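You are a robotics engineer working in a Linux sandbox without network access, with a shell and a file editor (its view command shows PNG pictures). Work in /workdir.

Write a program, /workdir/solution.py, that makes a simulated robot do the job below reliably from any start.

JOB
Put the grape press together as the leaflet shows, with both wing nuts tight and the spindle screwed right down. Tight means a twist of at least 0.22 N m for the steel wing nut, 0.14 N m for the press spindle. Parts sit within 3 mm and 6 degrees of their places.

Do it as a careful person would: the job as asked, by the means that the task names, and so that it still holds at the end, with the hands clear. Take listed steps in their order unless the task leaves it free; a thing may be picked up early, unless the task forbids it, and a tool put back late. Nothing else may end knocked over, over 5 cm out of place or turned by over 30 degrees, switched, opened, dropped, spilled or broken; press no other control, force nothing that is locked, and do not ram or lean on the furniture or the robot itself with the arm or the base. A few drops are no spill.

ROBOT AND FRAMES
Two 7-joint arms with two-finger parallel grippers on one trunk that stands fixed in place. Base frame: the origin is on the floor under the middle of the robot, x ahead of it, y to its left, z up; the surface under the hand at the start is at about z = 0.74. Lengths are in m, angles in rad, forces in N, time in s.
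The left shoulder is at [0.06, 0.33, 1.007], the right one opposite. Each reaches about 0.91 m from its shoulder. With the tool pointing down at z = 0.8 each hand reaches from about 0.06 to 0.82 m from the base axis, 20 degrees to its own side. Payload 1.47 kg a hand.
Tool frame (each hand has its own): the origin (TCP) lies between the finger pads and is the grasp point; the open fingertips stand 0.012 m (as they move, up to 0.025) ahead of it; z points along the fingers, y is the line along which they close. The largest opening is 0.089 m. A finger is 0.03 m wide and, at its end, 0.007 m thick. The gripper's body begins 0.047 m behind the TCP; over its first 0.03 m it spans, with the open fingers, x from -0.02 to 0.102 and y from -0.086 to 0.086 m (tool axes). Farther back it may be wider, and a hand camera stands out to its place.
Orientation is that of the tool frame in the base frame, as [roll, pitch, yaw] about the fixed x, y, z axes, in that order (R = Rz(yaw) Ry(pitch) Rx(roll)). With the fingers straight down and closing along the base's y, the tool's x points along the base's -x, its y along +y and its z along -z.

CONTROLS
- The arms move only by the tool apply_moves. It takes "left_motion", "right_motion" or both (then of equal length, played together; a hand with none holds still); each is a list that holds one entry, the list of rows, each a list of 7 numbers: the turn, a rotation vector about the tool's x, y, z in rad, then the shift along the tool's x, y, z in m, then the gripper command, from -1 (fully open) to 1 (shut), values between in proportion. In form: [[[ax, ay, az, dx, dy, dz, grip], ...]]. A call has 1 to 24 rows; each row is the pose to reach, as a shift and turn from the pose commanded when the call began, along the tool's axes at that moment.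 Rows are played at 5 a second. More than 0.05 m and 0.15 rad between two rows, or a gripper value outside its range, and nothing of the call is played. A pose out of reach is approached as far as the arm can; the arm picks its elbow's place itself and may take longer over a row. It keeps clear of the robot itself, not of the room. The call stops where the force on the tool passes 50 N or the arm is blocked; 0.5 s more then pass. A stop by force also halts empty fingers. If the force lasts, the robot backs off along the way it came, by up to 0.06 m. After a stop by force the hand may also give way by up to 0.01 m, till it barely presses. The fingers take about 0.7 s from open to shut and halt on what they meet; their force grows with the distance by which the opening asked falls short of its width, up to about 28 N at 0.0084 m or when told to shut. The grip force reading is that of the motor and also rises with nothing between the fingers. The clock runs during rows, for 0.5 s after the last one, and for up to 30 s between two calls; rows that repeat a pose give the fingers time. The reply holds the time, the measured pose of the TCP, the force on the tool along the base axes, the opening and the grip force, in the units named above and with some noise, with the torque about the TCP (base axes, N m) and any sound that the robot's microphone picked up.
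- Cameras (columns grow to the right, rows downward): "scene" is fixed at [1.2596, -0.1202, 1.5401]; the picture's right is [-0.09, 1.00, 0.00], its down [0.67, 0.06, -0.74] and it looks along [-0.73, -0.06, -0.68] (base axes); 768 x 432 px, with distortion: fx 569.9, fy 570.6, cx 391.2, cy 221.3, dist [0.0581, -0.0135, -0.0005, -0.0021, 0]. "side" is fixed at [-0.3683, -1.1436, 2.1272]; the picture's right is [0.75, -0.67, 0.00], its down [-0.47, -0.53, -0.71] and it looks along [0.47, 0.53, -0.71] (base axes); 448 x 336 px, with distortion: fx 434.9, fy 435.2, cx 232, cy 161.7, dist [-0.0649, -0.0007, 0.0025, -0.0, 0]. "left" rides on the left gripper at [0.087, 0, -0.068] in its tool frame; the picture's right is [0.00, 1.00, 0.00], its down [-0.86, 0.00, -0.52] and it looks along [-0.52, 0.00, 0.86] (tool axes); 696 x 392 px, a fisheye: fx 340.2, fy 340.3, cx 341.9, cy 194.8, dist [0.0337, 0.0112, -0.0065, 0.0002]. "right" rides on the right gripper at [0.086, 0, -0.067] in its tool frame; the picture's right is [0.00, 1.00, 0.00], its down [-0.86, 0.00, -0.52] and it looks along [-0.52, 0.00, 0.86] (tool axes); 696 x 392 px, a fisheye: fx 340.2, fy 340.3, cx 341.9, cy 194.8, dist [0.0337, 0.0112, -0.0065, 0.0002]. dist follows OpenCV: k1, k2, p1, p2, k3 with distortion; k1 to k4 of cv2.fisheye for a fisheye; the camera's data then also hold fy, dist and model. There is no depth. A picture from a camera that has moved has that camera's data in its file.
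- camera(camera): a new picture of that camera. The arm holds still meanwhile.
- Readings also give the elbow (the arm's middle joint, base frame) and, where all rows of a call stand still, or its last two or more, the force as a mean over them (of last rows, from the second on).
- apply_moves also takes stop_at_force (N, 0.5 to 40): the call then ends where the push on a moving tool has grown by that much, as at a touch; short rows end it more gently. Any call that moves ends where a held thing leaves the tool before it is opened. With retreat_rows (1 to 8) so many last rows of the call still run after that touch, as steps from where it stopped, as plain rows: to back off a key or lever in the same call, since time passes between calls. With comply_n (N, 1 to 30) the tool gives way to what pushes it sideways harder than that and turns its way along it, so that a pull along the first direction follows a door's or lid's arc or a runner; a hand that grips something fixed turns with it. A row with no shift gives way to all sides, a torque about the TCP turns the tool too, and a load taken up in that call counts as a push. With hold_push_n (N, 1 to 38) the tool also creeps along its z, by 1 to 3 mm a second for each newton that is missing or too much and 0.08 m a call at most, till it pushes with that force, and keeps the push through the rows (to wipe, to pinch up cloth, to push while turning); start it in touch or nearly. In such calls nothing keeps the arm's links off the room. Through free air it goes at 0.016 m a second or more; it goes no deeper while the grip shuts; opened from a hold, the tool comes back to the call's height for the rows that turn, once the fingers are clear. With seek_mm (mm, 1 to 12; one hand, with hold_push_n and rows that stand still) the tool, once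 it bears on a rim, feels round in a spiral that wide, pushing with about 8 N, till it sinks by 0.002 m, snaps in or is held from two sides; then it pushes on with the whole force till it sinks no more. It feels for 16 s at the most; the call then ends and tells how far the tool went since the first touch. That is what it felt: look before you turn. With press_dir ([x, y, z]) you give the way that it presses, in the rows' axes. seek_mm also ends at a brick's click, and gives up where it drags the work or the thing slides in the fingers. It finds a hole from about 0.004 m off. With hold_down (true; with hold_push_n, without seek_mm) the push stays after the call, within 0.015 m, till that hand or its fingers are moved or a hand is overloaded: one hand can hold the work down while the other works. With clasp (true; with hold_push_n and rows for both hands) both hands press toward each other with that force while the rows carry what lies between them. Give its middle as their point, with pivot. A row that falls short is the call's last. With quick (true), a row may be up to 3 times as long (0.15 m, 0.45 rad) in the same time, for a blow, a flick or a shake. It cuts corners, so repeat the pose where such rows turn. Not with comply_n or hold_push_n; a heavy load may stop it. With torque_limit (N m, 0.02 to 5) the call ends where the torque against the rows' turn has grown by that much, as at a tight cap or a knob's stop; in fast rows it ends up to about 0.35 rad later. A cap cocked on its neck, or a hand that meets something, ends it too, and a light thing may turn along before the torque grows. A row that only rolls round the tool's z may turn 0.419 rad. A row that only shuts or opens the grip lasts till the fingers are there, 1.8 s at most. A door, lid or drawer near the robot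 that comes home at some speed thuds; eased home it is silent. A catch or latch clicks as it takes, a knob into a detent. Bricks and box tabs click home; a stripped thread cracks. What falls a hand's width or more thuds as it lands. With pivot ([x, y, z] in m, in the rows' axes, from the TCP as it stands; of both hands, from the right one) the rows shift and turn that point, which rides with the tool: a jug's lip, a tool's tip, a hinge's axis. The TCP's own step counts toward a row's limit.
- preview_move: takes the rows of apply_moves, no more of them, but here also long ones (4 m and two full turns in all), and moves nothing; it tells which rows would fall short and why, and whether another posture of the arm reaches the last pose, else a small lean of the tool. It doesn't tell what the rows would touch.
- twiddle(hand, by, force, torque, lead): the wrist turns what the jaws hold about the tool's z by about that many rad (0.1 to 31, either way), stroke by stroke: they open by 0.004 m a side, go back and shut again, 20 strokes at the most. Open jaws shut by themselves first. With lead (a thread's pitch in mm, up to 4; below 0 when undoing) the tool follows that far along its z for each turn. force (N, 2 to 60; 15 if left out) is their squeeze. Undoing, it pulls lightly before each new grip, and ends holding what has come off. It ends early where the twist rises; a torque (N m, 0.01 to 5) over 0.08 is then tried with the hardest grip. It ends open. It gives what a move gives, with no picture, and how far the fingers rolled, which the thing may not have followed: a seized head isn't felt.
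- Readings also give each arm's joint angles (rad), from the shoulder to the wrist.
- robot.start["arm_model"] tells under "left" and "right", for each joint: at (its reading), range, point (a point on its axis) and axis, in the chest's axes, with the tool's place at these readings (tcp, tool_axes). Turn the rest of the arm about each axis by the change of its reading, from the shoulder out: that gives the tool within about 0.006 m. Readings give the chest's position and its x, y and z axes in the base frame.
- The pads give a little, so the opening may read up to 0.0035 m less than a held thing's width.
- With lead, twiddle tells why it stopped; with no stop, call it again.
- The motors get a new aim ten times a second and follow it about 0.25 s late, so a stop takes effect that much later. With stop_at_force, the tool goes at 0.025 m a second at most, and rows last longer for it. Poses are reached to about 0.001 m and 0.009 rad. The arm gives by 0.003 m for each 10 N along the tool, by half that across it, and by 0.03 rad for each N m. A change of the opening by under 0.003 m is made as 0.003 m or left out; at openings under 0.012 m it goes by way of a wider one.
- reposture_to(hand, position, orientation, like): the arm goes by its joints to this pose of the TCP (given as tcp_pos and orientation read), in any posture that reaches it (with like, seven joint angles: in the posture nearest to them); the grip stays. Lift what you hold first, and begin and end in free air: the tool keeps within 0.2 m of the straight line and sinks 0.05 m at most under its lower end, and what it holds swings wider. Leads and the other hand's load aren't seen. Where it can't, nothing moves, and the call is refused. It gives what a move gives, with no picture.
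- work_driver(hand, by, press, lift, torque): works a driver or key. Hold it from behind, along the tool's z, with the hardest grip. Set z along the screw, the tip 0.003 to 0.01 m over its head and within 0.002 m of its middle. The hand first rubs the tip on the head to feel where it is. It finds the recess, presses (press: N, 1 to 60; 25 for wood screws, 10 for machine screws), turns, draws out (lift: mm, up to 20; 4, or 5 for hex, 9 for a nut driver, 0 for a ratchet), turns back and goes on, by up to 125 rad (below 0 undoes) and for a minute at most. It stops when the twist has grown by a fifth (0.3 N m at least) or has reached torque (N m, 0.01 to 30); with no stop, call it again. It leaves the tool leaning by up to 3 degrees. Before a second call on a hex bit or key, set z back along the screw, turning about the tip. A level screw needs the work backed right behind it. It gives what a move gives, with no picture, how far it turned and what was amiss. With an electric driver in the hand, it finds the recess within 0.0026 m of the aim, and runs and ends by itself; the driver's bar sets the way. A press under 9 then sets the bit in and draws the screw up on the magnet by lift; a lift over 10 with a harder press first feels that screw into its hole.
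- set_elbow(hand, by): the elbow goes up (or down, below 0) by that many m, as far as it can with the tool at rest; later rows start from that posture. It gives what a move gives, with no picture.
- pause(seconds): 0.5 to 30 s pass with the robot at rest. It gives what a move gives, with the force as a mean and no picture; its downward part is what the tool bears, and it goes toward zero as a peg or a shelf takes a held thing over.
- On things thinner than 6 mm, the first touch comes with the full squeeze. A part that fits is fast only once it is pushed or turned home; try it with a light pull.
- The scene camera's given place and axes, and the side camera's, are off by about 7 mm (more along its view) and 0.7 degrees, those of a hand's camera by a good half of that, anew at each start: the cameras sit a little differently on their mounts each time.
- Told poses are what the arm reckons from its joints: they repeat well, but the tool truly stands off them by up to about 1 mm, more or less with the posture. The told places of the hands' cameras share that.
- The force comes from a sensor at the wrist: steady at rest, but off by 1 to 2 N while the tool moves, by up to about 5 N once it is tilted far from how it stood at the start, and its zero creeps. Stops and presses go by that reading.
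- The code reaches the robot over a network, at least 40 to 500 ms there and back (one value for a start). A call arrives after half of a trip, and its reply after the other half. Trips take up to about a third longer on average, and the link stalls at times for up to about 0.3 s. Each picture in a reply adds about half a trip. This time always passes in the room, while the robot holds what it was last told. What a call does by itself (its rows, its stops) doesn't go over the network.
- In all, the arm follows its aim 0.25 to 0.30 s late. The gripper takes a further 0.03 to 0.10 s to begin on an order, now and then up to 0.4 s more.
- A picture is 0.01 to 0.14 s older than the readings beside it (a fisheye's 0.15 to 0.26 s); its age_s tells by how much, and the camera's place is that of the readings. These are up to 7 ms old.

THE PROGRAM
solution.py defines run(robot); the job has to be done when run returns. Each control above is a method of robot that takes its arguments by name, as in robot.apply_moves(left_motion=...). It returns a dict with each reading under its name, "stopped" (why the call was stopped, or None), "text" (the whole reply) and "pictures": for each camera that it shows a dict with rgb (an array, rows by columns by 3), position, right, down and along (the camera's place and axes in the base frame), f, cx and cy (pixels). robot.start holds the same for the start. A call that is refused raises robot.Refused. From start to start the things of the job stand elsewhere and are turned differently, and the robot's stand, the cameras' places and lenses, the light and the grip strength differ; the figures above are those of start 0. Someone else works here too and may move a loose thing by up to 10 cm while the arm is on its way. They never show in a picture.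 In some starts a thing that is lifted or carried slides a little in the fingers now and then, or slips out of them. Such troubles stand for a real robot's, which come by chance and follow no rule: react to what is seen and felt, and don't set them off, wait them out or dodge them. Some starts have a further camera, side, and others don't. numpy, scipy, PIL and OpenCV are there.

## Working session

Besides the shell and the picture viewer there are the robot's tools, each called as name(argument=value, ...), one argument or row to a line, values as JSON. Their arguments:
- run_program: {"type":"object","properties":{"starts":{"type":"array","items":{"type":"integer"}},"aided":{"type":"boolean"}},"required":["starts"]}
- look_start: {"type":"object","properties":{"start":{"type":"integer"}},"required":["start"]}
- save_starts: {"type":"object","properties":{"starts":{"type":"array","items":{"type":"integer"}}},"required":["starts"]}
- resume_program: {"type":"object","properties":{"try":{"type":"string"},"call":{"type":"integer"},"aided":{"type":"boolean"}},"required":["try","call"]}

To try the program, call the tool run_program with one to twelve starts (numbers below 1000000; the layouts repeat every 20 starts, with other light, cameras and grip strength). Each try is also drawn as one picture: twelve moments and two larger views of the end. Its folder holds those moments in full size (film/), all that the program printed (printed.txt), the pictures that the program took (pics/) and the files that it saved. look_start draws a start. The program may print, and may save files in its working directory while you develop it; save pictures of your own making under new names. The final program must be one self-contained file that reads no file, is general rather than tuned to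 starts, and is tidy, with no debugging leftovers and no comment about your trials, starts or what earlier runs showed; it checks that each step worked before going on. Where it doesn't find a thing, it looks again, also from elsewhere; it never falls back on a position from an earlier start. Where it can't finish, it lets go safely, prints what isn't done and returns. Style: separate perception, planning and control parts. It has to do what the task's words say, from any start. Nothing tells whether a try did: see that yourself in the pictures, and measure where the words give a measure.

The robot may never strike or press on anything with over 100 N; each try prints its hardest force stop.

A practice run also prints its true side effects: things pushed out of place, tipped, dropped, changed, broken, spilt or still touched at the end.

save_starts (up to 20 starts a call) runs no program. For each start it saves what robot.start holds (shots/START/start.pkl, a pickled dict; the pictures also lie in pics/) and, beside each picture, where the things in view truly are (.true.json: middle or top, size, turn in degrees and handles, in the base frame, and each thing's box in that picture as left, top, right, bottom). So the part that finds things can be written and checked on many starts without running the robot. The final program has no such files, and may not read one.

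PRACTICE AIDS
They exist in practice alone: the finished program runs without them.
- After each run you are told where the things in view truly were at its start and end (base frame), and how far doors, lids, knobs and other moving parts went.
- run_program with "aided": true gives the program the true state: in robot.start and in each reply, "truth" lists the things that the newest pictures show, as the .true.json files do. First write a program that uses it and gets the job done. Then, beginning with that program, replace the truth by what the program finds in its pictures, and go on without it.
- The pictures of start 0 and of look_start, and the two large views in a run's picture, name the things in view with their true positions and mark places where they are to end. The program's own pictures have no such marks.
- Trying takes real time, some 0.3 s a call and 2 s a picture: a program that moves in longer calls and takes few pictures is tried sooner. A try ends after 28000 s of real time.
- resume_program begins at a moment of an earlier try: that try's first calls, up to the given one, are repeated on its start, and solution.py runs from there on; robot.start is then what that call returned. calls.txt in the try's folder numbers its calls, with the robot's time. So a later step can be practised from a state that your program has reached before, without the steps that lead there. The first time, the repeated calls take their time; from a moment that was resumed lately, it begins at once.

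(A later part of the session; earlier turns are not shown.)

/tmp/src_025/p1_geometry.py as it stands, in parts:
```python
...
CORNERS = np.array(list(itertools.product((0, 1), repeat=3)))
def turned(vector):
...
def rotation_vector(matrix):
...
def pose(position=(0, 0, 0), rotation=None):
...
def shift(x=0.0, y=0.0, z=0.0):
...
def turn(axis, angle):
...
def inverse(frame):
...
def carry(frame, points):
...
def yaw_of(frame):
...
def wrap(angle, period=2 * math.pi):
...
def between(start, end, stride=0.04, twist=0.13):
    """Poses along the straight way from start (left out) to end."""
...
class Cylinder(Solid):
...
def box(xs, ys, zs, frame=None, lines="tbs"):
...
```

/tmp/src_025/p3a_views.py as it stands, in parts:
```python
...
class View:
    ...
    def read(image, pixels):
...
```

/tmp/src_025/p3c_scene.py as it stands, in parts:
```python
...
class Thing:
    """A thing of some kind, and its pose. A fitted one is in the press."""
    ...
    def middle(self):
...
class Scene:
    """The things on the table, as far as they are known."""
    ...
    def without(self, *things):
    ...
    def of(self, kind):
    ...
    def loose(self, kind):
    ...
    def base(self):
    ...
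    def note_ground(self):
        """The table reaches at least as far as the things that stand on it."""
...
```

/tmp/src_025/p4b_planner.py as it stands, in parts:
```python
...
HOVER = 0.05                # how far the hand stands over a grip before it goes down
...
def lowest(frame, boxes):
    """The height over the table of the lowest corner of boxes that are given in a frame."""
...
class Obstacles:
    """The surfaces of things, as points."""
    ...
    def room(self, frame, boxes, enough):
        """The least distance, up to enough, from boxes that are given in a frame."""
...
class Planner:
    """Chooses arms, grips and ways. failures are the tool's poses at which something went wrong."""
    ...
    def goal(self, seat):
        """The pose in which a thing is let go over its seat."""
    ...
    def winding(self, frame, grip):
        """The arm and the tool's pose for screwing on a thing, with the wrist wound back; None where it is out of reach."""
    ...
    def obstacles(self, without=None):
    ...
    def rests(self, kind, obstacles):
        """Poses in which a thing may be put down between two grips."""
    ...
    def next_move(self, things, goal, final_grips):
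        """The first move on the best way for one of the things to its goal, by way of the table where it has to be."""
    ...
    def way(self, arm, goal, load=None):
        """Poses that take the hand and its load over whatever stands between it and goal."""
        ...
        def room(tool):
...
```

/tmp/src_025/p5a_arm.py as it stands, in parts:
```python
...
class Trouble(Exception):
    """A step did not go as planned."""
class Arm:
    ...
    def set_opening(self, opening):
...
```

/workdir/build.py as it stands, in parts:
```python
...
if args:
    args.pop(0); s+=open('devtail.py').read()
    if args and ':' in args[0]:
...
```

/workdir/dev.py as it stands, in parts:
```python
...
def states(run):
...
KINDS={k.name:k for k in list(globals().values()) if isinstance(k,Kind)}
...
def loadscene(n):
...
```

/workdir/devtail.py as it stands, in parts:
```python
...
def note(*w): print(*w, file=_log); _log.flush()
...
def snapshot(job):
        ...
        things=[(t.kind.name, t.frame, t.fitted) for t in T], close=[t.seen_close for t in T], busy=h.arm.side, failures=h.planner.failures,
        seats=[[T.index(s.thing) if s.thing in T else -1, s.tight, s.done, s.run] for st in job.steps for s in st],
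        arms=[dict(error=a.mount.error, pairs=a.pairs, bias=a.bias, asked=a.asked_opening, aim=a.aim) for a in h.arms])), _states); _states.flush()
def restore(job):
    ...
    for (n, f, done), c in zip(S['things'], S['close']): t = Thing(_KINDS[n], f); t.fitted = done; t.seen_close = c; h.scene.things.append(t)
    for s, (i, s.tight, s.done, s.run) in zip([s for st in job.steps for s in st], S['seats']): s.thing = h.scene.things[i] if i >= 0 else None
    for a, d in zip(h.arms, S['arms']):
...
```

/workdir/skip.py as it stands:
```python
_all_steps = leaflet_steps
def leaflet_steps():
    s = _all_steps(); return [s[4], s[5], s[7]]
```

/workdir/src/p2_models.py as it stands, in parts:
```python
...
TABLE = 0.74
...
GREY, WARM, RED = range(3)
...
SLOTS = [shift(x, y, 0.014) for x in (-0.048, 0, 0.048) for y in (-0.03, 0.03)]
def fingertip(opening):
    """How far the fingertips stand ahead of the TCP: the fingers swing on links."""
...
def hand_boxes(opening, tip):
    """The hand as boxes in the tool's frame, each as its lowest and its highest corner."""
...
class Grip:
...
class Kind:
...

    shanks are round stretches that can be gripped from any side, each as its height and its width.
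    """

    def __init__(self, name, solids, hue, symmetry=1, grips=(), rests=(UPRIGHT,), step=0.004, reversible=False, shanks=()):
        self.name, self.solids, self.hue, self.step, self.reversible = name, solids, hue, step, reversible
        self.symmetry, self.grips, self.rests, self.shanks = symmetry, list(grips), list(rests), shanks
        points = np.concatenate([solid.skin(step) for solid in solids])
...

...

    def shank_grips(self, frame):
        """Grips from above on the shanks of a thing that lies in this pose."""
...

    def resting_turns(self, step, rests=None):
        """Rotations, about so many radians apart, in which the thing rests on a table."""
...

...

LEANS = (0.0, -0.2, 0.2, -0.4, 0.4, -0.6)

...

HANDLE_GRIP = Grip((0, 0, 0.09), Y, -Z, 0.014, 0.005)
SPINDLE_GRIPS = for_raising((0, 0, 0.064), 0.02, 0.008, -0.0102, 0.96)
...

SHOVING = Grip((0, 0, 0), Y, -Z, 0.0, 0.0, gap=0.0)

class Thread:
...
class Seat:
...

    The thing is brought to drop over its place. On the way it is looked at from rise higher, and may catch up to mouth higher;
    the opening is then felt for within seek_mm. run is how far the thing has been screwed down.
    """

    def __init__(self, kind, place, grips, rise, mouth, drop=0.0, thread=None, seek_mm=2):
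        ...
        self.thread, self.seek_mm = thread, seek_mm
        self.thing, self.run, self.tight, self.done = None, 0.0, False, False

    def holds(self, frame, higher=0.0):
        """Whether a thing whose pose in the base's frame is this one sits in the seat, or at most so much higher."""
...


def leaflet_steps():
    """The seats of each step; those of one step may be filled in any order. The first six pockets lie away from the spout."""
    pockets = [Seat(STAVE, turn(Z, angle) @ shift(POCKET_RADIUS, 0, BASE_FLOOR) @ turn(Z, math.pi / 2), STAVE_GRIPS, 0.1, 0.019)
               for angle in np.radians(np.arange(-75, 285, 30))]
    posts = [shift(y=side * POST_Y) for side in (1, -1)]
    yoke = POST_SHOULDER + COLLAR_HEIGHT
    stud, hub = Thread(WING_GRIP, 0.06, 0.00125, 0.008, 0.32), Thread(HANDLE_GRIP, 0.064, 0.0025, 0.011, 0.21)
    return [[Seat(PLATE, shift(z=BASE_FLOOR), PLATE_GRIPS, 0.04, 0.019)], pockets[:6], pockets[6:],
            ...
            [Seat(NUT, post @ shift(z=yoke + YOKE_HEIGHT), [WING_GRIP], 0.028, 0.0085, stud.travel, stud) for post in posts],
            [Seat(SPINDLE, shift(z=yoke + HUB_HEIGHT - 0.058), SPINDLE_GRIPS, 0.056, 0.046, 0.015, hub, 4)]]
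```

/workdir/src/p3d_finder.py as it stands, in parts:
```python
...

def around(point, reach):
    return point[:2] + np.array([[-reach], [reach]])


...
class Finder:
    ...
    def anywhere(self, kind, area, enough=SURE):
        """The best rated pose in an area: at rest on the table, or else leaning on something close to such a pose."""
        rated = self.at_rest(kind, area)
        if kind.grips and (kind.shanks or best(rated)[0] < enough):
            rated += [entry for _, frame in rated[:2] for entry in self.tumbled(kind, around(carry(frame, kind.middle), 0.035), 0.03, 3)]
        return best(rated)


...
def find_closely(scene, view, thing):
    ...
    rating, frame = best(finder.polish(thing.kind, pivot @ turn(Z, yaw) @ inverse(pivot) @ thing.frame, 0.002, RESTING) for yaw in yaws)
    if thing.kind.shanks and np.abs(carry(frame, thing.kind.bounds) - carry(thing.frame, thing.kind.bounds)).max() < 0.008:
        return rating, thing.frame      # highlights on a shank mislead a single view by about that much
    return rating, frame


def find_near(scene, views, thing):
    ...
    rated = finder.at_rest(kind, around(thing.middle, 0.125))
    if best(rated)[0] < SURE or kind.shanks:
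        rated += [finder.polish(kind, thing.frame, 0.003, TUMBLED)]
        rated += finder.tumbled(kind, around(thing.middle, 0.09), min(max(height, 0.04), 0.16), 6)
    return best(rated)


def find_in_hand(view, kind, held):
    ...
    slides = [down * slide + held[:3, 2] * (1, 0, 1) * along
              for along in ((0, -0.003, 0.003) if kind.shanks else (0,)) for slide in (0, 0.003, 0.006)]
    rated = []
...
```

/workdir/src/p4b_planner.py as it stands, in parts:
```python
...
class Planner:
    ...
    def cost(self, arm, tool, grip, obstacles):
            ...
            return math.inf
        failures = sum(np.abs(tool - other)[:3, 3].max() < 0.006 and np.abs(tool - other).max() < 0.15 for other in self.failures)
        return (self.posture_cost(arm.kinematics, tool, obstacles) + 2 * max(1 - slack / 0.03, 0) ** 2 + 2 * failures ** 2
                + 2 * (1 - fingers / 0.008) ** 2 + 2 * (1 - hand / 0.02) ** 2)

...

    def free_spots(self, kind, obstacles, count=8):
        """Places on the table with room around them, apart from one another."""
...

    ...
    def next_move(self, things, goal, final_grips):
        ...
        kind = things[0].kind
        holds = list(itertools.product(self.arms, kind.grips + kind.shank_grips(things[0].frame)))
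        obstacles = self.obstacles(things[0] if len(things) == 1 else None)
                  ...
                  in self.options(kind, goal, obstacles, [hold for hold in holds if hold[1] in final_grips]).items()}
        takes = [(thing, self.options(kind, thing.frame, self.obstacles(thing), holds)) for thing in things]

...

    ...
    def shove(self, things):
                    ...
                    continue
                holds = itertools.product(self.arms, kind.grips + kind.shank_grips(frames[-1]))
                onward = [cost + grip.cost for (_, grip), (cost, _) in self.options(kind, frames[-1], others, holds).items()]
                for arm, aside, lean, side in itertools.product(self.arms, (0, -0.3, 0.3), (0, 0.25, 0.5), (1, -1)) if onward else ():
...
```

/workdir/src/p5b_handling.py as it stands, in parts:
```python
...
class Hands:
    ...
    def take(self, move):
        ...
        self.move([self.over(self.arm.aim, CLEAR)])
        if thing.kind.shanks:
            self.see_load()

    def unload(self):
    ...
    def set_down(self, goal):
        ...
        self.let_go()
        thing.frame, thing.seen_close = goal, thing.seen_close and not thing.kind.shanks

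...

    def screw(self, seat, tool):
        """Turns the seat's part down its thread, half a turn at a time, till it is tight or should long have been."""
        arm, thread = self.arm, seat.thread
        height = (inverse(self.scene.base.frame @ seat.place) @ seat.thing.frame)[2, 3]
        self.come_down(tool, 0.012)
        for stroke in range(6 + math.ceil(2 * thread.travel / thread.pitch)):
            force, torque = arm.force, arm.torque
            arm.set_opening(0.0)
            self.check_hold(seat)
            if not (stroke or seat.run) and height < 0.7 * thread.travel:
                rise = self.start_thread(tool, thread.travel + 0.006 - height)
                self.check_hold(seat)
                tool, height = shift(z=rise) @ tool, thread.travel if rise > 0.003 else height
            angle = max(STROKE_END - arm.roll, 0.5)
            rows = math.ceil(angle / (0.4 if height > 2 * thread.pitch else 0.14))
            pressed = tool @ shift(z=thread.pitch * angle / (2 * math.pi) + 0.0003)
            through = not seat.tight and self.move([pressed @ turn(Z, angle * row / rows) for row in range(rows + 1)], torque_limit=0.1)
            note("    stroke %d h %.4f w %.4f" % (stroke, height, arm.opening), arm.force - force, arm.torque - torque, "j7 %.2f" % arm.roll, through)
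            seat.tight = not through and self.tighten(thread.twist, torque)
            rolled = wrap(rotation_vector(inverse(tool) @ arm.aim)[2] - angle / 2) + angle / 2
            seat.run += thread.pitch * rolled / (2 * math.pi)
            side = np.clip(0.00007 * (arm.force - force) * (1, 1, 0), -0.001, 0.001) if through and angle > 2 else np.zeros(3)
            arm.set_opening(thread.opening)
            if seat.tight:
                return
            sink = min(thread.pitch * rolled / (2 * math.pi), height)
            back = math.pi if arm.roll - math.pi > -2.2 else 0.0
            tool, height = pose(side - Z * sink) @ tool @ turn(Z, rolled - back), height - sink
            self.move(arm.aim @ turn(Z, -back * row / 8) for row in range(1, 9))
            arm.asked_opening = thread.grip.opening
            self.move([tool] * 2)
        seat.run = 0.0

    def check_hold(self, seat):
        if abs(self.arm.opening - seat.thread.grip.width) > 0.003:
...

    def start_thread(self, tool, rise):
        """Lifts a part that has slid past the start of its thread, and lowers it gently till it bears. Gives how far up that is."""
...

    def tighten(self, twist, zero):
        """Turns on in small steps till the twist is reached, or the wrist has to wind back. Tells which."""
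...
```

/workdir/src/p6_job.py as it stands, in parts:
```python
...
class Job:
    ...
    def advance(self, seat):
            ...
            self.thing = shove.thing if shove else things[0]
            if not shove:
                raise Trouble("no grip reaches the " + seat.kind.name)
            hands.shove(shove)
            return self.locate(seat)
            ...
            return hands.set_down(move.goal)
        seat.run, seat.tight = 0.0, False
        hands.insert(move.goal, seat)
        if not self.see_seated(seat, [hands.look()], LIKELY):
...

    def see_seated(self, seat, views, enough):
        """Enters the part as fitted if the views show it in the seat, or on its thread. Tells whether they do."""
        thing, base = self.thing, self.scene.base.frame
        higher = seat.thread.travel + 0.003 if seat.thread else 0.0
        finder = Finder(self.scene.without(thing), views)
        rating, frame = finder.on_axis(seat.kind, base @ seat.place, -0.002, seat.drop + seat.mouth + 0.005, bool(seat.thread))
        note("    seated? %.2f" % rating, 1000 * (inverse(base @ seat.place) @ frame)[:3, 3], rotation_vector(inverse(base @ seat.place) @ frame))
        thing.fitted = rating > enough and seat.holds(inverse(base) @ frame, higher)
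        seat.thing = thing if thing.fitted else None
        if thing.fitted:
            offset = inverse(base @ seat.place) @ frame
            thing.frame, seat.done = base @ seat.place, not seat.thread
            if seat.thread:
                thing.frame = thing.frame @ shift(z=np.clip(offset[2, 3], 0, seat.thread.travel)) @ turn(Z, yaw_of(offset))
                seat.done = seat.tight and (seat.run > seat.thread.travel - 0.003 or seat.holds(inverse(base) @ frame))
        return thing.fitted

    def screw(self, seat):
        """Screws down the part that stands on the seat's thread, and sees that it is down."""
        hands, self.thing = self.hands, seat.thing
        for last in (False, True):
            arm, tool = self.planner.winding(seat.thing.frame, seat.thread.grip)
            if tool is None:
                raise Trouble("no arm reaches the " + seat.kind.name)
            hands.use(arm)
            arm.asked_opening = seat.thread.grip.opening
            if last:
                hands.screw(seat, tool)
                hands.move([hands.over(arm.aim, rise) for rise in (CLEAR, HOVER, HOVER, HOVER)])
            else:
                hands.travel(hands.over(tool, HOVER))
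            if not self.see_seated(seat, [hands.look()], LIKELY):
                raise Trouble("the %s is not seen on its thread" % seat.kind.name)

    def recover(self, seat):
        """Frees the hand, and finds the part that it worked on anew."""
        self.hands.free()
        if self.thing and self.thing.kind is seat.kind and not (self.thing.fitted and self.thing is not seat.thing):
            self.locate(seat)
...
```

```bash
cd /workdir; python3 - <<'EOF'
def sub(path, old, new):
    s=open(path).read(); assert s.count(old)==1,(path,old,s.count(old)); open(path,'w').write(s.replace(old,new))
def cut(path, a, b, new):
    s=open(path).read(); i=s.index(a); j=s.index(b,i); open(path,'w').write(s[:i]+new+s[j:])
M='src/p2_models.py'
sub(M,"    shanks are round stretches that can be gripped from any side, each as its height and its width.\n","    A thing that rolls is round and shiny, and is gripped alike however it has rolled.\n")
sub(M,"reversible=False, shanks=()):","reversible=False, rolls=False):")
sub(M,"self.symmetry, self.grips, self.rests, self.shanks = symmetry, list(grips), list(rests), shanks","self.symmetry, self.grips, self.rests, self.rolls = symmetry, list(grips), list(rests), rolls")
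cut(M,"    def shank_grips(self, frame):","    def resting_turns",'''    def unrolled(self, frame):
        """The turn about its own axis that takes the roll out of a thing that lies in this pose."""
        x, y, z = frame[2, :3]
        return turn(Z, wrap(math.atan2(y, x) - math.pi / 2, math.pi) if self.rolls and abs(z) < 0.7 else 0.0)

    def distance(self, first, second):
        """How far the thing's farthest corner is apart in two poses."""
        corners = self.bounds[CORNERS, np.arange(3)]
        return min(np.linalg.norm(carry(first, corners) - carry(second @ like, corners), axis=1).max() for like in self.turns)

''')
sub(M,'''LEANS = (0.0,''','''def on_neck(height, depth, lean, cost, tilt=0.0):
    """Grips on the lying spindle's neck. The pads reach lowest at that height along it, so deep under its axis.

    lean swings the fingers toward its tip, tilt turns them about it.
    """
    closing, toward = turned(Z * tilt) @ X, turned(Z * tilt) @ -Y
    return [Grip(Z * height + toward * depth, side * closing, toward, 0.02, 0.0, -side * lean, -side * np.sign(lean) * 0.015, cost - 0.5 * side * lean)
            for side in (1, -1)]


LEANS = (0.0,''')
cut(M,"HANDLE_GRIP = ","SHOVING = ",'''HANDLE_GRIP = Grip((0, 0, 0.092), Y, -Z, 0.014, 0.005)
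SPINDLE_GRIPS = on_neck(0.061, 0.0085, 0.85, 1.0)
SPINDLE = Kind("spindle", [Cylinder(0.0042, 0, 0.058, lines="bs"), Cylinder(0.01, 0.058, 0.084, lines="bs"),
                           box(0.026, 0.007, (0.084, 0.097))], GREY, 2,
               SPINDLE_GRIPS + on_neck(0.064, 0.0075, 0.0, 0.0) + on_neck(0.071, 0.0085, 0.35, 0.7) + on_neck(0.051, 0.0085, -0.35, 0.7)
               + on_neck(0.063, 0.0085, -0.85, 2.5) + on_neck(0.064, 0.0045, 0.0, 1.5, 0.2) + on_neck(0.064, 0.0045, 0.0, 1.5, -0.2),
               [lying(0.01)], rolls=True)

''')
sub(M,"    the opening is then felt for within seek_mm. run is how far the thing has been screwed down.\n","    the opening is then felt for within seek_mm. On a thread, height is how far it has yet to go down, and started tells\n    that the thread has taken it.\n")
sub(M,"self.thing, self.run, self.tight, self.done = None, 0.0, False, False","self.thing, self.height, self.started, self.tight, self.done = None, 0.0, False, False, False")
sub(M,"0.008, 0.32), Thread(HANDLE_GRIP, 0.064, 0.0025, 0.011, 0.21)","0.008, 0.33), Thread(HANDLE_GRIP, 0.064, 0.0025, 0.011, 0.23)")
sub(M,"SPINDLE_GRIPS, 0.056, 0.046, 0.015, hub, 4)","SPINDLE_GRIPS, 0.054, 0.044, 0.018, hub, 4)")
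F='src/p3d_finder.py'
sub(F,'''def around(point, reach):''','''def likeliest(kind, at_rest, tumbled):
    """The best of some rated poses. A tumbled one that is hardly apart from one at rest speaks for that one."""
    def settled(frame):
        return next((rest for _, rest in at_rest if kind.distance(frame, rest) < 0.008 and kind.rolls), frame)

    return best(at_rest + [(rating, settled(frame)) for rating, frame in tumbled])


def around(point, reach):''')
cut(F,'''        rated = self.at_rest(kind, area)
        if kind.grips''','\n\n\n','''        rated = self.at_rest(kind, area)
        doubtful = rated[:2] if kind.grips and (kind.rolls or best(rated)[0] < enough) else []
        return likeliest(kind, rated, [entry for _, frame in doubtful
                                       for entry in self.tumbled(kind, around(carry(frame, kind.middle), 0.035), 0.03, 3)])''')
sub(F,'''    if thing.kind.shanks and np.abs(carry(frame, thing.kind.bounds) - carry(thing.frame, thing.kind.bounds)).max() < 0.008:
        return rating, thing.frame      # highlights on a shank mislead a single view by about that much
''','''    if thing.kind.rolls and thing.kind.distance(frame, thing.frame) < 0.008:
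        return rating, thing.frame      # highlights mislead a single view by about that much
''')
sub(F,'''    if best(rated)[0] < SURE or kind.shanks:
        rated += [finder.polish(kind, thing.frame, 0.003, TUMBLED)]
        rated += finder.tumbled(kind, around(thing.middle, 0.09), min(max(height, 0.04), 0.16), 6)
    return best(rated)
''','''    if best(rated)[0] >= SURE and not kind.rolls:
        return best(rated)
    return likeliest(kind, rated, [finder.polish(kind, thing.frame, 0.003, TUMBLED)]
                     + finder.tumbled(kind, around(thing.middle, 0.09), min(max(height, 0.04), 0.16), 6))
''')
sub(F,"if kind.shanks else (0,))","if kind.rolls else (0,))")
P='src/p4b_planner.py'
sub(P,'''        failures = sum(np.abs(tool - other)[:3, 3].max() < 0.006 and np.abs(tool - other).max() < 0.15 for other in self.failures)
''','''        failures = sum(np.abs(tool - other)[:3, 3].max() < 0.008 and np.abs(tool - other).max() < 0.2 for other in self.failures)
        if failures > 1:
            return math.inf
''')
sub(P," + 2 * failures ** 2\n"," + 2 * failures\n")
sub(P,'''    def free_spots(self''','''    def takes(self, kind, frame, obstacles):
        """The options for taking up a thing in this pose, without those at which the hand would land on the thing itself."""
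        spin, itself = kind.unrolled(frame), Obstacles([Thing(kind, frame)])
        options = self.options(kind, frame @ spin, obstacles, itertools.product(self.arms, kind.grips))
        return {(arm, grip): (cost, spin @ like) for (arm, grip), (cost, like) in options.items()
                if itself.room(frame @ spin @ like @ grip.tool, hand_boxes(grip.opening, fingertip(grip.width)), 0.002) > 0.001}

    def free_spots(self''')
sub(P,"kind.grips + kind.shank_grips(things[0].frame)))","kind.grips))")
sub(P,"self.options(kind, thing.frame, self.obstacles(thing), holds)) for thing in things]","self.takes(kind, thing.frame, self.obstacles(thing))) for thing in things]")
sub(P,'''                holds = itertools.product(self.arms, kind.grips + kind.shank_grips(frames[-1]))
''','')
sub(P,"self.options(kind, frames[-1], others, holds).items()]","self.takes(kind, frames[-1], others).items()]")
H='src/p5b_handling.py'
sub(H,'''        if thing.kind.shanks:
            self.see_load()
''','')
sub(H,"not thing.kind.shanks","not thing.kind.rolls")
cut(H,"    def screw(self, seat, tool):","    def check_hold",'''    def screw(self, seat, tool):
        """Turns the seat's part down its thread, half a turn at a time, till it is tight or should long have been."""
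        arm, thread = self.arm, seat.thread
        if self.come_down(tool, 0.012) > 0.004:
            raise Trouble("the fingers do not get down to the " + seat.kind.name)
        for _ in range(6 + math.ceil(2 * thread.travel / thread.pitch)):
            force, torque = arm.force, arm.torque
            arm.set_opening(0.0)
            self.check_hold(seat)
            if not seat.started:
                tool = self.start_thread(seat, tool)
            angle = max(STROKE_END - arm.roll, 0.5)
            rows = math.ceil(angle / (0.4 if seat.height > 2 * thread.pitch else 0.14))
            pressed = tool @ shift(z=thread.pitch * angle / (2 * math.pi) + 0.0003)
            through = not seat.tight and self.move([pressed @ turn(Z, angle * row / rows) for row in range(rows + 1)], torque_limit=0.1)
            note("    stroke h %.4f w %.4f" % (seat.height, arm.opening), arm.force - force, arm.torque - torque, "j7 %.2f" % arm.roll, through)
            seat.tight = not through and self.tighten(thread.twist, torque)
            rolled = wrap(rotation_vector(inverse(tool) @ arm.aim)[2] - angle / 2) + angle / 2
            sink = min(thread.pitch * rolled / (2 * math.pi), seat.height)
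            seat.height -= sink
            side = np.clip(0.00007 * (arm.force - force) * (1, 1, 0), -0.001, 0.001) if through and angle > 2 else np.zeros(3)
            arm.set_opening(thread.opening)
            if seat.tight:
                return
            back = math.pi if arm.roll - math.pi > -2.2 else 0.0
            tool = pose(side - Z * sink) @ tool @ turn(Z, rolled - back)
            self.move(arm.aim @ turn(Z, -back * row / 8) for row in range(1, 9))
            arm.asked_opening = thread.grip.opening
            self.move([tool] * 2)
        seat.started = False

''')
cut(H,"    def start_thread(","    def tighten",'''    def start_thread(self, seat, tool):
        """Lifts a part that has slid past the start of its thread, and lowers it gently till it bears. Gives the tool's pose there."""
        free = self.move(between(tool, shift(z=seat.thread.travel + 0.006) @ tool, 0.001), stop_at_force=0.6 * TOUCH)
        gap = self.come_down(tool, max(self.arm.tool[2, 3] - tool[2, 3], 0.001))
        note("    start thread", free, "gap %.4f" % gap, self.arm.force)
        self.check_hold(seat)
        seat.started, seat.height = True, np.clip(gap, 0, seat.thread.travel)
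        return shift(z=gap) @ tool

''')
J='src/p6_job.py'
sub(J,"        seat.run, seat.tight = 0.0, False\n","        seat.started = seat.tight = False\n")
sub(J,'''            if not shove:
''','''            if not shove:
                self.planner.failures.clear()
''')
cut(J,"    def see_seated(","    def recover(",'''    def see_seated(self, seat, views, enough):
        """Enters the part as fitted if the views show it in the seat, or on its thread. Tells whether they do."""
        thing, place, thread = self.thing, self.scene.base.frame @ seat.place, seat.thread
        highest = thread.travel + 0.003 if thread else seat.drop + seat.mouth + 0.005
        rating, frame = Finder(self.scene.without(thing), views).on_axis(seat.kind, place, -0.002, highest, bool(thread))
        offset = inverse(place) @ frame
        note("    seated? %.2f" % rating, 1000 * offset[:3, 3], rotation_vector(offset))
        thing.fitted = rating > enough and seat.holds(offset, highest if thread else 0.0)
        if thing.fitted and thread:
            if not seat.thing:
                seat.reckon(offset[2, 3])
            thing.frame = place @ shift(z=seat.height) @ turn(Z, yaw_of(offset))
            seat.done = seat.tight and (seat.height < 0.003 or seat.holds(offset))
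        elif thing.fitted:
            thing.frame, seat.done = place, True
        seat.thing = thing if thing.fitted else None
        return thing.fitted

    def screw(self, seat):
        """Screws down the part that stands on the seat's thread, and sees that it is down."""
        hands, self.thing = self.hands, seat.thing
        for last in (False, True):
            arm, tool = self.planner.winding(seat.thing.frame, seat.thread.grip)
            if tool is None:
                raise Trouble("no arm reaches the " + seat.kind.name)
            hands.use(arm)
            arm.asked_opening = seat.thread.grip.opening
            if last:
                hands.screw(seat, tool)
                hands.move([hands.over(arm.aim, rise) for rise in (CLEAR, HOVER, HOVER, HOVER)])
            else:
                hands.travel(hands.over(tool, HOVER))
            if not self.see_seated(seat, [hands.look()], LIKELY):
                raise Trouble("the %s is not seen on its thread" % seat.kind.name)
        if not seat.done:
            raise Trouble("the %s is not yet down and tight" % seat.kind.name)

''')
cut(M,"    def holds(self, frame, higher=0.0):","\n\n\ndef leaflet_steps",'''    def holds(self, offset, higher=0.0):
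        """Whether a thing with this pose in the place's frame sits in the seat, or at most so much higher."""
        for like in self.kind.turns:
            frame = offset @ like
            x, y, z = carry(frame, self.kind.middle) - self.kind.middle
            if (math.hypot(x, y) < 0.003 and (-0.006 if self.thread else -0.004) < z < 0.004 + higher and frame[2, 2] > math.cos(0.1)
                    and (self.thread or abs(yaw_of(frame)) < 0.14)):
                return True
        return False

    def reckon(self, seen):
        """Sets height by the one that is seen. A thing not yet turned stands on the thread's start, or has slid right past it."""
        if not self.started:
            self.started = seen > self.thread.travel / 2
            seen = self.thread.travel * self.started
        self.height = float(np.clip(seen, 0, self.thread.travel))''')
sub('devtail.py','s.tight, s.done, s.run] for st','s.tight, s.done, s.height, s.started] for st')
sub('devtail.py','for s, (i, s.tight, s.done, s.run) in','for s, (i, s.tight, s.done, s.height, s.started) in')
EOF
grep -n "shank" src/*; cat t23.py | head -50; python3 - <<'EOF'
from dev import *
for k in KINDS.values():
    for i,g in enumerate(k.grips):
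        r=Obstacles([Thing(k,shift(z=1))]).room(shift(z=1)@g.tool,hand_boxes(g.opening,fingertip(g.width)),.01)
        if r<.004 or k is SPINDLE:
            s=''
            if k is SPINDLE:
                for roll in (.115,.3): s+=' roll%.2f %.4f'%(roll,Obstacles([Thing(k,shift(z=1)@turn(Z,roll))]).room(shift(z=1)@g.tool,hand_boxes(g.opening,fingertip(g.width)),.01))
                s+=' low %.4f'%lowest(shift(z=TABLE)@k.rests[0]@g.tool,hand_boxes(g.opening,fingertip(g.width)))
            print(k.name,i,round(r,4),g.cost,s)
EOF
```

```text
from dev import *
class A: pass
def arms_of(n):
    st=pickle.load(open(f'shots/{n}/start.pkl','rb')); out=[]
    for side in ('left','right'):
        a=A(); a.side=side; a.kinematics=Kinematics(st['arm_model'][side],pose(st['chest position'],np.array(st['chest axes']).T)); out.append(a)
    return out
if __name__=='__main__':
  for n in map(int,sys.argv[1:]):
    sc=loadscene(n); t0=time.time()
    for r in sc.of(FULL_RACK): r.kind=RACK; sc.things+=[Thing(STAVE,r.frame@s) for s in SLOTS]
    sc.note_ground(); arms=arms_of(n); P=Planner(arms,sc); B=sc.base.frame; out=[]
    for step in leaflet_steps():
        step.sort(key=lambda s:max(a.kinematics.slack(facing((B@s.place)[:3,3],0)) for a in arms))
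        for seat in step:
            w=''
            for i in range(6):
                m=P.next_move(sc.loose(seat.kind),B@shift(z=seat.drop)@seat.place,seat.grips)
                if m is None:
                    t1=time.time(); sh=P.shove(sc.loose(seat.kind))
                    if sh is None: w+='NONE'; break
                    w+='shove%s%s(%.0f,%.0fs)>'%(sh.arm.side[0],(100*sh.way[:2]).round(),sh.cost,time.time()-t1); sh.thing.frame=pose(sh.way)@sh.thing.frame; continue
                w+='%s%s'%(m.arm.side[0],seat.kind.grips.index(m.grip) if m.grip in seat.kind.grips else 'S%.1f'%m.grip.cost)+('(%.0f)'%m.cost if m.cost>3.5 else '')+('' if m.final else '>'); m.thing.frame=m.goal
                if m.final: m.thing.fitted=True; m.thing.frame=B@seat.place; break
            out.append(w) if len(w)>2 else 0
        out.append('|')
    print(n,' '.join(out),'%.0fs'%(time.time()-t0),flush=True)
hoop 0 0.0036 0.0 
yoke 1 0.0025 1.0 
spindle 0 0.0035 0.575  roll0.12 0.0018 roll0.30 -0.0007 low 0.0015
spindle 1 0.0035 1.425  roll0.12 0.0018 roll0.30 -0.0007 low -0.0153
spindle 2 0.0045 0.0  roll0.12 0.0046 roll0.30 0.0045 low 0.0025
spindle 3 0.0045 0.0  roll0.12 0.0046 roll0.30 0.0045 low 0.0025
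spindle 4 0.0045 0.5249999999999999  roll0.12 0.0046 roll0.30 0.0045 low 0.0015
spindle 5 0.0045 0.875  roll0.12 0.0046 roll0.30 0.0045 low 0.0015
spindle 6 0.0045 0.875  roll0.12 0.0046 roll0.30 0.0045 low 0.0015
spindle 7 0.0045 0.5249999999999999  roll0.12 0.0046 roll0.30 0.0045 low 0.0015
spindle 8 0.0045 2.925  roll0.12 0.0041 roll0.30 0.0019 low -0.0153
spindle 9 0.0045 2.075  roll0.12 0.0041 roll0.30 0.0019 low 0.0015
spindle 10 0.0047 1.5  roll0.12 0.0045 roll0.30 0.0045 low 0.0013
spindle 11 0.0047 1.5  roll0.12 0.0045 roll0.30 0.0045 low 0.0013
spindle 12 0.0047 1.5  roll0.12 0.0045 roll0.30 0.0046 low 0.0013
spindle 13 0.0047 1.5  roll0.12 0.0045 roll0.30 0.0046 low 0.0013
```

```bash
cd /workdir; python3 - <<'EOF'
def sub(path, old, new):
    s=open(path).read(); assert s.count(old)==1,(path,old,s.count(old)); open(path,'w').write(s.replace(old,new))
sub('src/p5b_handling.py','        free = self.move(between(tool, shift(z=seat','        self.move(between(tool, shift(z=seat')
sub('src/p5b_handling.py','note("    start thread", free, "gap','note("    start thread gap')
EOF
cat t33.py | head -12; cat > t44.py <<'EOF'
"offline plan for the spindle, all layouts"
from t23 import *
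def scene_of(n):
    if n<12:
        sc=loadscene(n)
        for r in sc.of(FULL_RACK): r.kind=RACK; sc.things+=[Thing(STAVE,r.frame@s) for s in SLOTS]
    else:
        S=states(f'runs/02{5 if n<16 else 6}_start{n}')[0]; sc=Scene([Thing(KINDS[k],f) for k,f,d in S['things']])
        if n==15: sc.of(SPINDLE)[0].frame=[Thing(KINDS[k],f) for k,f,d in [s for s in states('runs/025_start15') if s['call']<609][-1]['things'] if k=='spindle'][0].frame
    sc.note_ground(); return sc
def fit_all(sc,upto):
    for step in leaflet_steps():
        for seat in step:
            if seat.kind is upto: return seat
            t=sc.loose(seat.kind)[0]; t.frame=sc.base.frame@seat.place; t.fitted=True
def chain(P,sc,seat,n=6):
    w=''
    for i in range(n):
        m=P.next_move(sc.loose(seat.kind),P.goal(seat),seat.grips)
        if m is None:
            sh=P.shove(sc.loose(seat.kind))
            if sh is None: return w+'NONE'
            w+='shove%s%s(%.0f)>'%(sh.arm.side[0],(100*sh.way[:2]).round(),sh.cost); sh.thing.frame=pose(sh.way)@sh.thing.frame; continue
        w+='%s%s(%.0f)'%(m.arm.side[0],seat.kind.grips.index(m.grip),m.cost)+('' if m.final else '>'); m.thing.frame=m.goal
        if m.final: return w
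    return w+'LOOP'
if __name__=='__main__':
  for n in range(20):
    sc=scene_of(n); seat=fit_all(sc,SPINDLE); P=Planner(arms_of(n if os.path.exists(f'shots/{n}') else 0),sc); t=sc.of(SPINDLE)[0]; t0=time.time()
    print(n,t.middle.round(3),'up',t.frame[2,:3].round(2),'axis %.0f'%np.degrees(math.atan2(t.frame[1,2],t.frame[0,2])),chain(P,sc,seat),'%.0fs'%(time.time()-t0),flush=True)
EOF
python3 t44.py
```

```text
from dev import *
import types
def arms_from(run):
    S=states(run)[-1]['start']; arms=[]
    for side in ('left','right'):
        a=object.__new__(Arm); a.side=side; a.kinematics=Kinematics(S['arm_model'][side],pose(S['chest position'],np.array(S['chest axes']).T)); a.opening=a.asked_opening=FULL_OPENING; arms.append(a)
    return arms
if __name__=='__main__':
    run='runs/024_start2'; sc,V=loadrun(run,[431]); arms=arms_from(run); P=Planner(arms,sc)
    for t in sc.things:
        if not t.fitted: print(t.kind.name,t.frame[:3,3],yaw_of(t.frame),t.frame[2,:3])
    print(sc.base.frame[:3,3])
0 [ 0.687 -0.605  0.766] up [-0.    0.92 -0.39] axis -88 r11(10)>r0(3) 4s
1 [ 0.724 -0.382  0.75 ] up [0.21 0.97 0.11] axis -146 r2(7)>r0(3) 3s
2 [ 0.605 -0.554  0.752] up [-0.34 -0.93  0.15] axis -64 shover[0. 8.](4)>r2(8)>l0(3) 7s
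3 [ 0.521 -0.663  0.752] up [ 0.13  0.99 -0.04] axis -118 r0(3) 0s
4 [ 0.692 -0.527  0.75 ] up [0.13 0.99 0.01] axis 25 r3(7)>r0(3) 4s
5 [ 0.65  -0.507  0.752] up [-0.02  1.   -0.01] axis 150 r2(8)>l0(3) 4s
6 [ 0.623 -0.452  0.754] up [-0.03  0.99 -0.11] axis 148 r12(10)>l0(3) 3s
7 [ 0.479 -0.366  0.756] up [ 0.01 -0.99 -0.15] axis -136 r2(8)>l0(3) 3s
8 [ 0.368 -0.536  0.75 ] up [0.03 1.   0.01] axis 62 r2(7)>r0(3) 4s
9 [ 0.598 -0.506  0.75 ] up [ 0.  1. -0.] axis 17 r3(7)>r0(3) 3s
10 [ 0.586 -0.609  0.749] up [0.06 1.   0.01] axis 12 r3(8)>r0(3) 4s
11 [ 0.63  -0.503  0.752] up [ 0.02  1.   -0.06] axis 65 r2(7)>l0(3) 4s
12 [ 0.613 -0.358  0.755] up [ 0.11 -0.99 -0.13] axis 119 r10(11)>r0(3) 4s
13 [ 0.598 -0.505  0.753] up [ 0.09 -1.   -0.  ] axis 161 r12(10)>r0(4) 3s
14 [ 0.752 -0.618  0.75 ] up [-0.05  1.   -0.02] axis -134 shover[-2. -5.](6)>r0(4) 4s
15 [ 0.579 -0.514  0.751] up [ 0.3  -0.95  0.08] axis 114 shover[ 4. -4.](3)>r2(8)>r0(3) 6s
16 [ 0.715 -0.622  0.751] up [ 0.02  1.   -0.04] axis -91 r10(10)>l0(3) 4s
17 [ 0.574 -0.544  0.75 ] up [0.21 0.96 0.19] axis 144 r4(8)>r0(3) 4s
18 [ 0.502 -0.381  0.75 ] up [ 0.  1. -0.] axis -173 r2(7)>r0(3) 3s
19 [ 0.492 -0.504  0.75 ] up [0.17 0.98 0.04] axis 25 r3(8)>r0(3) 3s
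```

```bash
cd /workdir; python3 build.py dev && python3 dry.py 2 2>&1 | tail -4; tail -22 /tmp/dry2/notes.txt | cut -c1-150; python3 build.py dev skip.py
```

```text
2163 lines
The press is put together.
sim 794.1999999999992 cpu 31.343639612197876
    in hand 0.90 [0. 0. 0.] [0. 0. 0.]
    set down gap -0.0000 [0. 0. 0.]
  located spindle 0.90 [ 0.518 -0.29   0.75 ] up [0. 1. 0.] was [ 0.518 -0.29   0.75 ] t 710.3999999999994
  take spindle left grip 0 cost 3.2 rating 0.90 moved [0. 0. 0.] t 719.4999999999993 j3 0.0 call 440
    pinch gap 0.0000 width 0.0200 [0. 0. 0.]
    in hand 0.90 [0. 0. 0.] [0. 0. 0.]
    base 0.90 [0. 0. 0.]
    lowered gap 0.0000 [0. 0. 0.]
    seated? 0.90 [-0.  0.  8.] [0. 0. 0.]
    seated? 0.90 [-0.  0.  8.] [0. 0. 0.]
    stroke h 0.0110 w 0.0140 [0. 0. 0.] [0. 0. 0.] j7 1.25 True
    stroke h 0.0106 w 0.0140 [0. 0. 0.] [0. 0. 0.] j7 1.25 True
    stroke h 0.0093 w 0.0140 [0. 0. 0.] [0. 0. 0.] j7 1.25 True
    stroke h 0.0081 w 0.0140 [0. 0. 0.] [0. 0. 0.] j7 1.25 True
    stroke h 0.0068 w 0.0140 [0. 0. 0.] [0. 0. 0.] j7 1.25 True
  [490] apply_moves torque 
    stroke h 0.0056 w 0.0140 [0. 0. 0.] [0. 0. 0.] j7 0.86 False
      twist 0.14 j7 0.86 w 0.0140
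      twist 0.18 j7 0.90 w 0.0140
      twist 0.22 j7 0.93 w 0.0140
      twist 0.26 j7 0.96 w 0.0140
    seated? 0.90 [0. 0. 0.] [0. 0. 0.]
2166 lines
```

run_program(
  starts=[16,17,0,2],
)

```text
start 16: the program ran to its end; ended at 1549 s after 376 calls; force stops 0; side effects: none; picture: runs/027_start16/film.png
truly, at the start (base frame, m): oak stave middle [0.506, 0.116, 0.796], turned -86.0 degrees; oak stave middle [0.509, 0.068, 0.796], turned -86.0 degrees; oak stave middle [0.512, 0.02, 0.796], turned -86.0 degrees; oak stave middle [0.566, 0.12, 0.796], turned -86.0 degrees; oak stave middle [0.569, 0.072, 0.796], turned -86.0 degrees; oak stave middle [0.572, 0.024, 0.796], turned -86.0 degrees; oak stave middle [0.487, -0.355, 0.796], turned -56.0 degrees; oak stave middle [0.514, -0.395, 0.796], turned -56.0 degrees; oak stave middle [0.541, -0.435, 0.796], turned -56.0 degrees; oak stave middle [0.537, -0.322, 0.796], turned -56.0 degrees; oak stave middle [0.564, -0.361, 0.796], turned -56.0 degrees; oak stave middle [0.59, -0.401, 0.796], turned -56.0 degrees; pressing plate middle [0.524, 0.285, 0.773], turned 52.0 degrees; basket hoop middle [0.77, 0.21, 0.748], turned 55.0 degrees; press yoke middle [0.407, -0.164, 0.751], turned -96.0 degrees; brass collar middle [0.663, -0.398, 0.755], turned 15.0 degrees
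truly, at the end (base frame, m): oak stave middle [0.506, 0.116, 0.796], turned -86.0 degrees; oak stave middle [0.509, 0.068, 0.796], turned -86.0 degrees; oak stave middle [0.512, 0.02, 0.796], turned -86.0 degrees; oak stave middle [0.566, 0.12, 0.796], turned -86.0 degrees; oak stave middle [0.569, 0.072, 0.796], turned -86.0 degrees; oak stave middle [0.572, 0.024, 0.796], turned -86.0 degrees; oak stave middle [0.487, -0.355, 0.796], turned -57.0 degrees; oak stave middle [0.513, -0.395, 0.796], turned -57.0 degrees; oak stave middle [0.539, -0.435, 0.796], turned -57.0 degrees; oak stave middle [0.537, -0.322, 0.796], turned -57.0 degrees; oak stave middle [0.563, -0.362, 0.796], turned -57.0 degrees; oak stave middle [0.59, -0.402, 0.796], turned -57.0 degrees; pressing plate middle [0.524, 0.285, 0.773], turned 52.0 degrees; basket hoop middle [0.77, 0.21, 0.748], turned 55.0 degrees; press yoke middle [0.407, -0.164, 0.751], turned -96.0 degrees; brass collar middle [0.619, -0.528, 0.751], turned -112.0 degrees
Trouble: the collar slipped out of the fingers
Trouble: no grip reaches the collar
Giving up: the collar could not be fitted
Not done: 1 x collar, 1 x yoke, 1 x spindle

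start 17: the program ran to its end; ended at 838 s after 314 calls; force stops 0; side effects: none; picture: runs/027_start17/film.png
truly, at the start (base frame, m): oak stave middle [0.377, 0.176, 0.796], turned -106.0 degrees; oak stave middle [0.364, 0.13, 0.796], turned -106.0 degrees; oak stave middle [0.351, 0.084, 0.796], turned -106.0 degrees; oak stave middle [0.435, 0.16, 0.796], turned -106.0 degrees; oak stave middle [0.422, 0.114, 0.796], turned -106.0 degrees; oak stave middle [0.408, 0.068, 0.796], turned -106.0 degrees; oak stave middle [0.47, -0.269, 0.796], turned -91.0 degrees; oak stave middle [0.469, -0.317, 0.796], turned -91.0 degrees; oak stave middle [0.469, -0.365, 0.796], turned -91.0 degrees; oak stave middle [0.53, -0.27, 0.796], turned -91.0 degrees; oak stave middle [0.529, -0.318, 0.796], turned -91.0 degrees; oak stave middle [0.529, -0.366, 0.796], turned -91.0 degrees; pressing plate middle [0.477, 0.388, 0.773], turned -6.0 degrees; basket hoop middle [0.558, 0.169, 0.748], turned -92.0 degrees; press yoke middle [0.342, -0.128, 0.751], turned -77.0 degrees; brass collar middle [0.38, -0.325, 0.755], turned 4.0 degrees
truly, at the end (base frame, m): oak stave middle [0.377, 0.176, 0.796], turned -106.0 degrees; oak stave middle [0.364, 0.13, 0.796], turned -106.0 degrees; oak stave middle [0.351, 0.084, 0.796], turned -106.0 degrees; oak stave middle [0.435, 0.16, 0.796], turned -106.0 degrees; oak stave middle [0.422, 0.114, 0.796], turned -106.0 degrees; oak stave middle [0.408, 0.068, 0.796], turned -106.0 degrees; oak stave middle [0.47, -0.269, 0.796], turned -91.0 degrees; oak stave middle [0.469, -0.317, 0.796], turned -91.0 degrees; oak stave middle [0.469, -0.365, 0.796], turned -91.0 degrees; oak stave middle [0.53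, -0.27, 0.796], turned -91.0 degrees; oak stave middle [0.529, -0.318, 0.796], turned -91.0 degrees; oak stave middle [0.529, -0.366, 0.796], turned -91.0 degrees; pressing plate middle [0.477, 0.388, 0.773], turned -6.0 degrees; basket hoop middle [0.558, 0.169, 0.748], turned -92.0 degrees; press yoke middle [0.525, -0.101, 0.891], turned -91.0 degrees; brass collar middle [0.526, -0.206, 0.865], turned 72.0 degrees
Trouble: the fingers did not get hold of the spindle
Trouble: the fingers did not get hold of the spindle
Trouble: the fingers did not get hold of the spindle
Trouble: the fingers did not get hold of the spindle
The press is put together.

start 0: the program ran to its end; ended at 518 s after 202 calls; force stops 0; side effects: none; picture: runs/027_start0/film.png
truly, at the start (base frame, m): oak stave middle [0.385, 0.109, 0.796], turned -86.0 degrees; oak stave middle [0.389, 0.061, 0.796], turned -86.0 degrees; oak stave middle [0.392, 0.013, 0.796], turned -86.0 degrees; oak stave middle [0.445, 0.113, 0.796], turned -86.0 degrees; oak stave middle [0.449, 0.065, 0.796], turned -86.0 degrees; oak stave middle [0.452, 0.017, 0.796], turned -86.0 degrees; oak stave middle [0.495, -0.383, 0.796], turned -103.0 degrees; oak stave middle [0.484, -0.429, 0.796], turned -103.0 degrees; oak stave middle [0.473, -0.476, 0.796], turned -103.0 degrees; oak stave middle [0.554, -0.397, 0.796], turned -103.0 degrees; oak stave middle [0.542, -0.443, 0.796], turned -103.0 degrees; oak stave middle [0.531, -0.49, 0.796], turned -103.0 degrees; pressing plate middle [0.593, 0.241, 0.773], turned 109.0 degrees; basket hoop middle [0.618, 0.059, 0.748], turned -89.0 degrees; press yoke middle [0.391, -0.185, 0.751], turned -91.0 degrees; brass collar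 middle [0.767, -0.475, 0.755], turned -53.0 degrees
truly, at the end (base frame, m): oak stave middle [0.385, 0.109, 0.796], turned -86.0 degrees; oak stave middle [0.389, 0.061, 0.796], turned -86.0 degrees; oak stave middle [0.392, 0.013, 0.796], turned -86.0 degrees; oak stave middle [0.445, 0.113, 0.796], turned -86.0 degrees; oak stave middle [0.449, 0.065, 0.796], turned -86.0 degrees; oak stave middle [0.452, 0.017, 0.796], turned -86.0 degrees; oak stave middle [0.495, -0.383, 0.796], turned -103.0 degrees; oak stave middle [0.484, -0.429, 0.796], turned -103.0 degrees; oak stave middle [0.473, -0.476, 0.796], turned -103.0 degrees; oak stave middle [0.554, -0.397, 0.796], turned -103.0 degrees; oak stave middle [0.542, -0.443, 0.796], turned -103.0 degrees; oak stave middle [0.531, -0.49, 0.796], turned -103.0 degrees; pressing plate middle [0.593, 0.241, 0.773], turned 109.0 degrees; basket hoop middle [0.618, 0.059, 0.748], turned -89.0 degrees; press yoke middle [0.574, -0.2, 0.891], turned -90.0 degrees; brass collar middle [0.576, -0.306, 0.865], turned -23.0 degrees
The press is put together.

start 2: the program ran to its end; ended at 601 s after 231 calls; force stops 0; side effects: none; picture: runs/027_start2/film.png
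truly, at the start (base frame, m): oak stave middle [0.488, 0.067, 0.796], turned -90.0 degrees; oak stave middle [0.488, 0.019, 0.796], turned -90.0 degrees; oak stave middle [0.488, -0.029, 0.796], turned -90.0 degrees; oak stave middle [0.548, 0.066, 0.796], turned -90.0 degrees; oak stave middle [0.548, 0.018, 0.796], turned -90.0 degrees; oak stave middle [0.548, -0.03, 0.796], turned -90.0 degrees; oak stave middle [0.465, -0.423, 0.796], turned -87.0 degrees; oak stave middle [0.468, -0.471, 0.796], turned -87.0 degrees; oak stave middle [0.471, -0.519, 0.796], turned -87.0 degrees; oak stave middle [0.525, -0.42, 0.796], turned -87.0 degrees; oak stave middle [0.528, -0.468, 0.796], turned -87.0 degrees; oak stave middle [0.53, -0.515, 0.796], turned -87.0 degrees; pressing plate middle [0.532, 0.209, 0.773], turned 55.0 degrees; basket hoop middle [0.692, 0.051, 0.748], turned -87.0 degrees; press yoke middle [0.456, -0.235, 0.751], turned -87.0 degrees; brass collar middle [0.6, -0.352, 0.755], turned -141.0 degrees
truly, at the end (base frame, m): oak stave middle [0.488, 0.067, 0.796], turned -90.0 degrees; oak stave middle [0.488, 0.019, 0.796], turned -90.0 degrees; oak stave middle [0.488, -0.029, 0.796], turned -90.0 degrees; oak stave middle [0.548, 0.066, 0.796], turned -90.0 degrees; oak stave middle [0.548, 0.018, 0.796], turned -90.0 degrees; oak stave middle [0.548, -0.03, 0.796], turned -90.0 degrees; oak stave middle [0.465, -0.423, 0.796], turned -87.0 degrees; oak stave middle [0.468, -0.471, 0.796], turned -87.0 degrees; oak stave middle [0.471, -0.519, 0.796], turned -87.0 degrees; oak stave middle [0.525, -0.42, 0.796], turned -87.0 degrees; oak stave middle [0.528, -0.468, 0.796], turned -87.0 degrees; oak stave middle [0.53, -0.515, 0.796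], turned -87.0 degrees; pressing plate middle [0.532, 0.209, 0.773], turned 55.0 degrees; basket hoop middle [0.692, 0.051, 0.748], turned -87.0 degrees; press yoke middle [0.626, -0.2, 0.891], turned -90.0 degrees; brass collar middle [0.626, -0.306, 0.865], turned -44.0 degrees
Trouble: the fingers did not get hold of the yoke
The press is put together.
```

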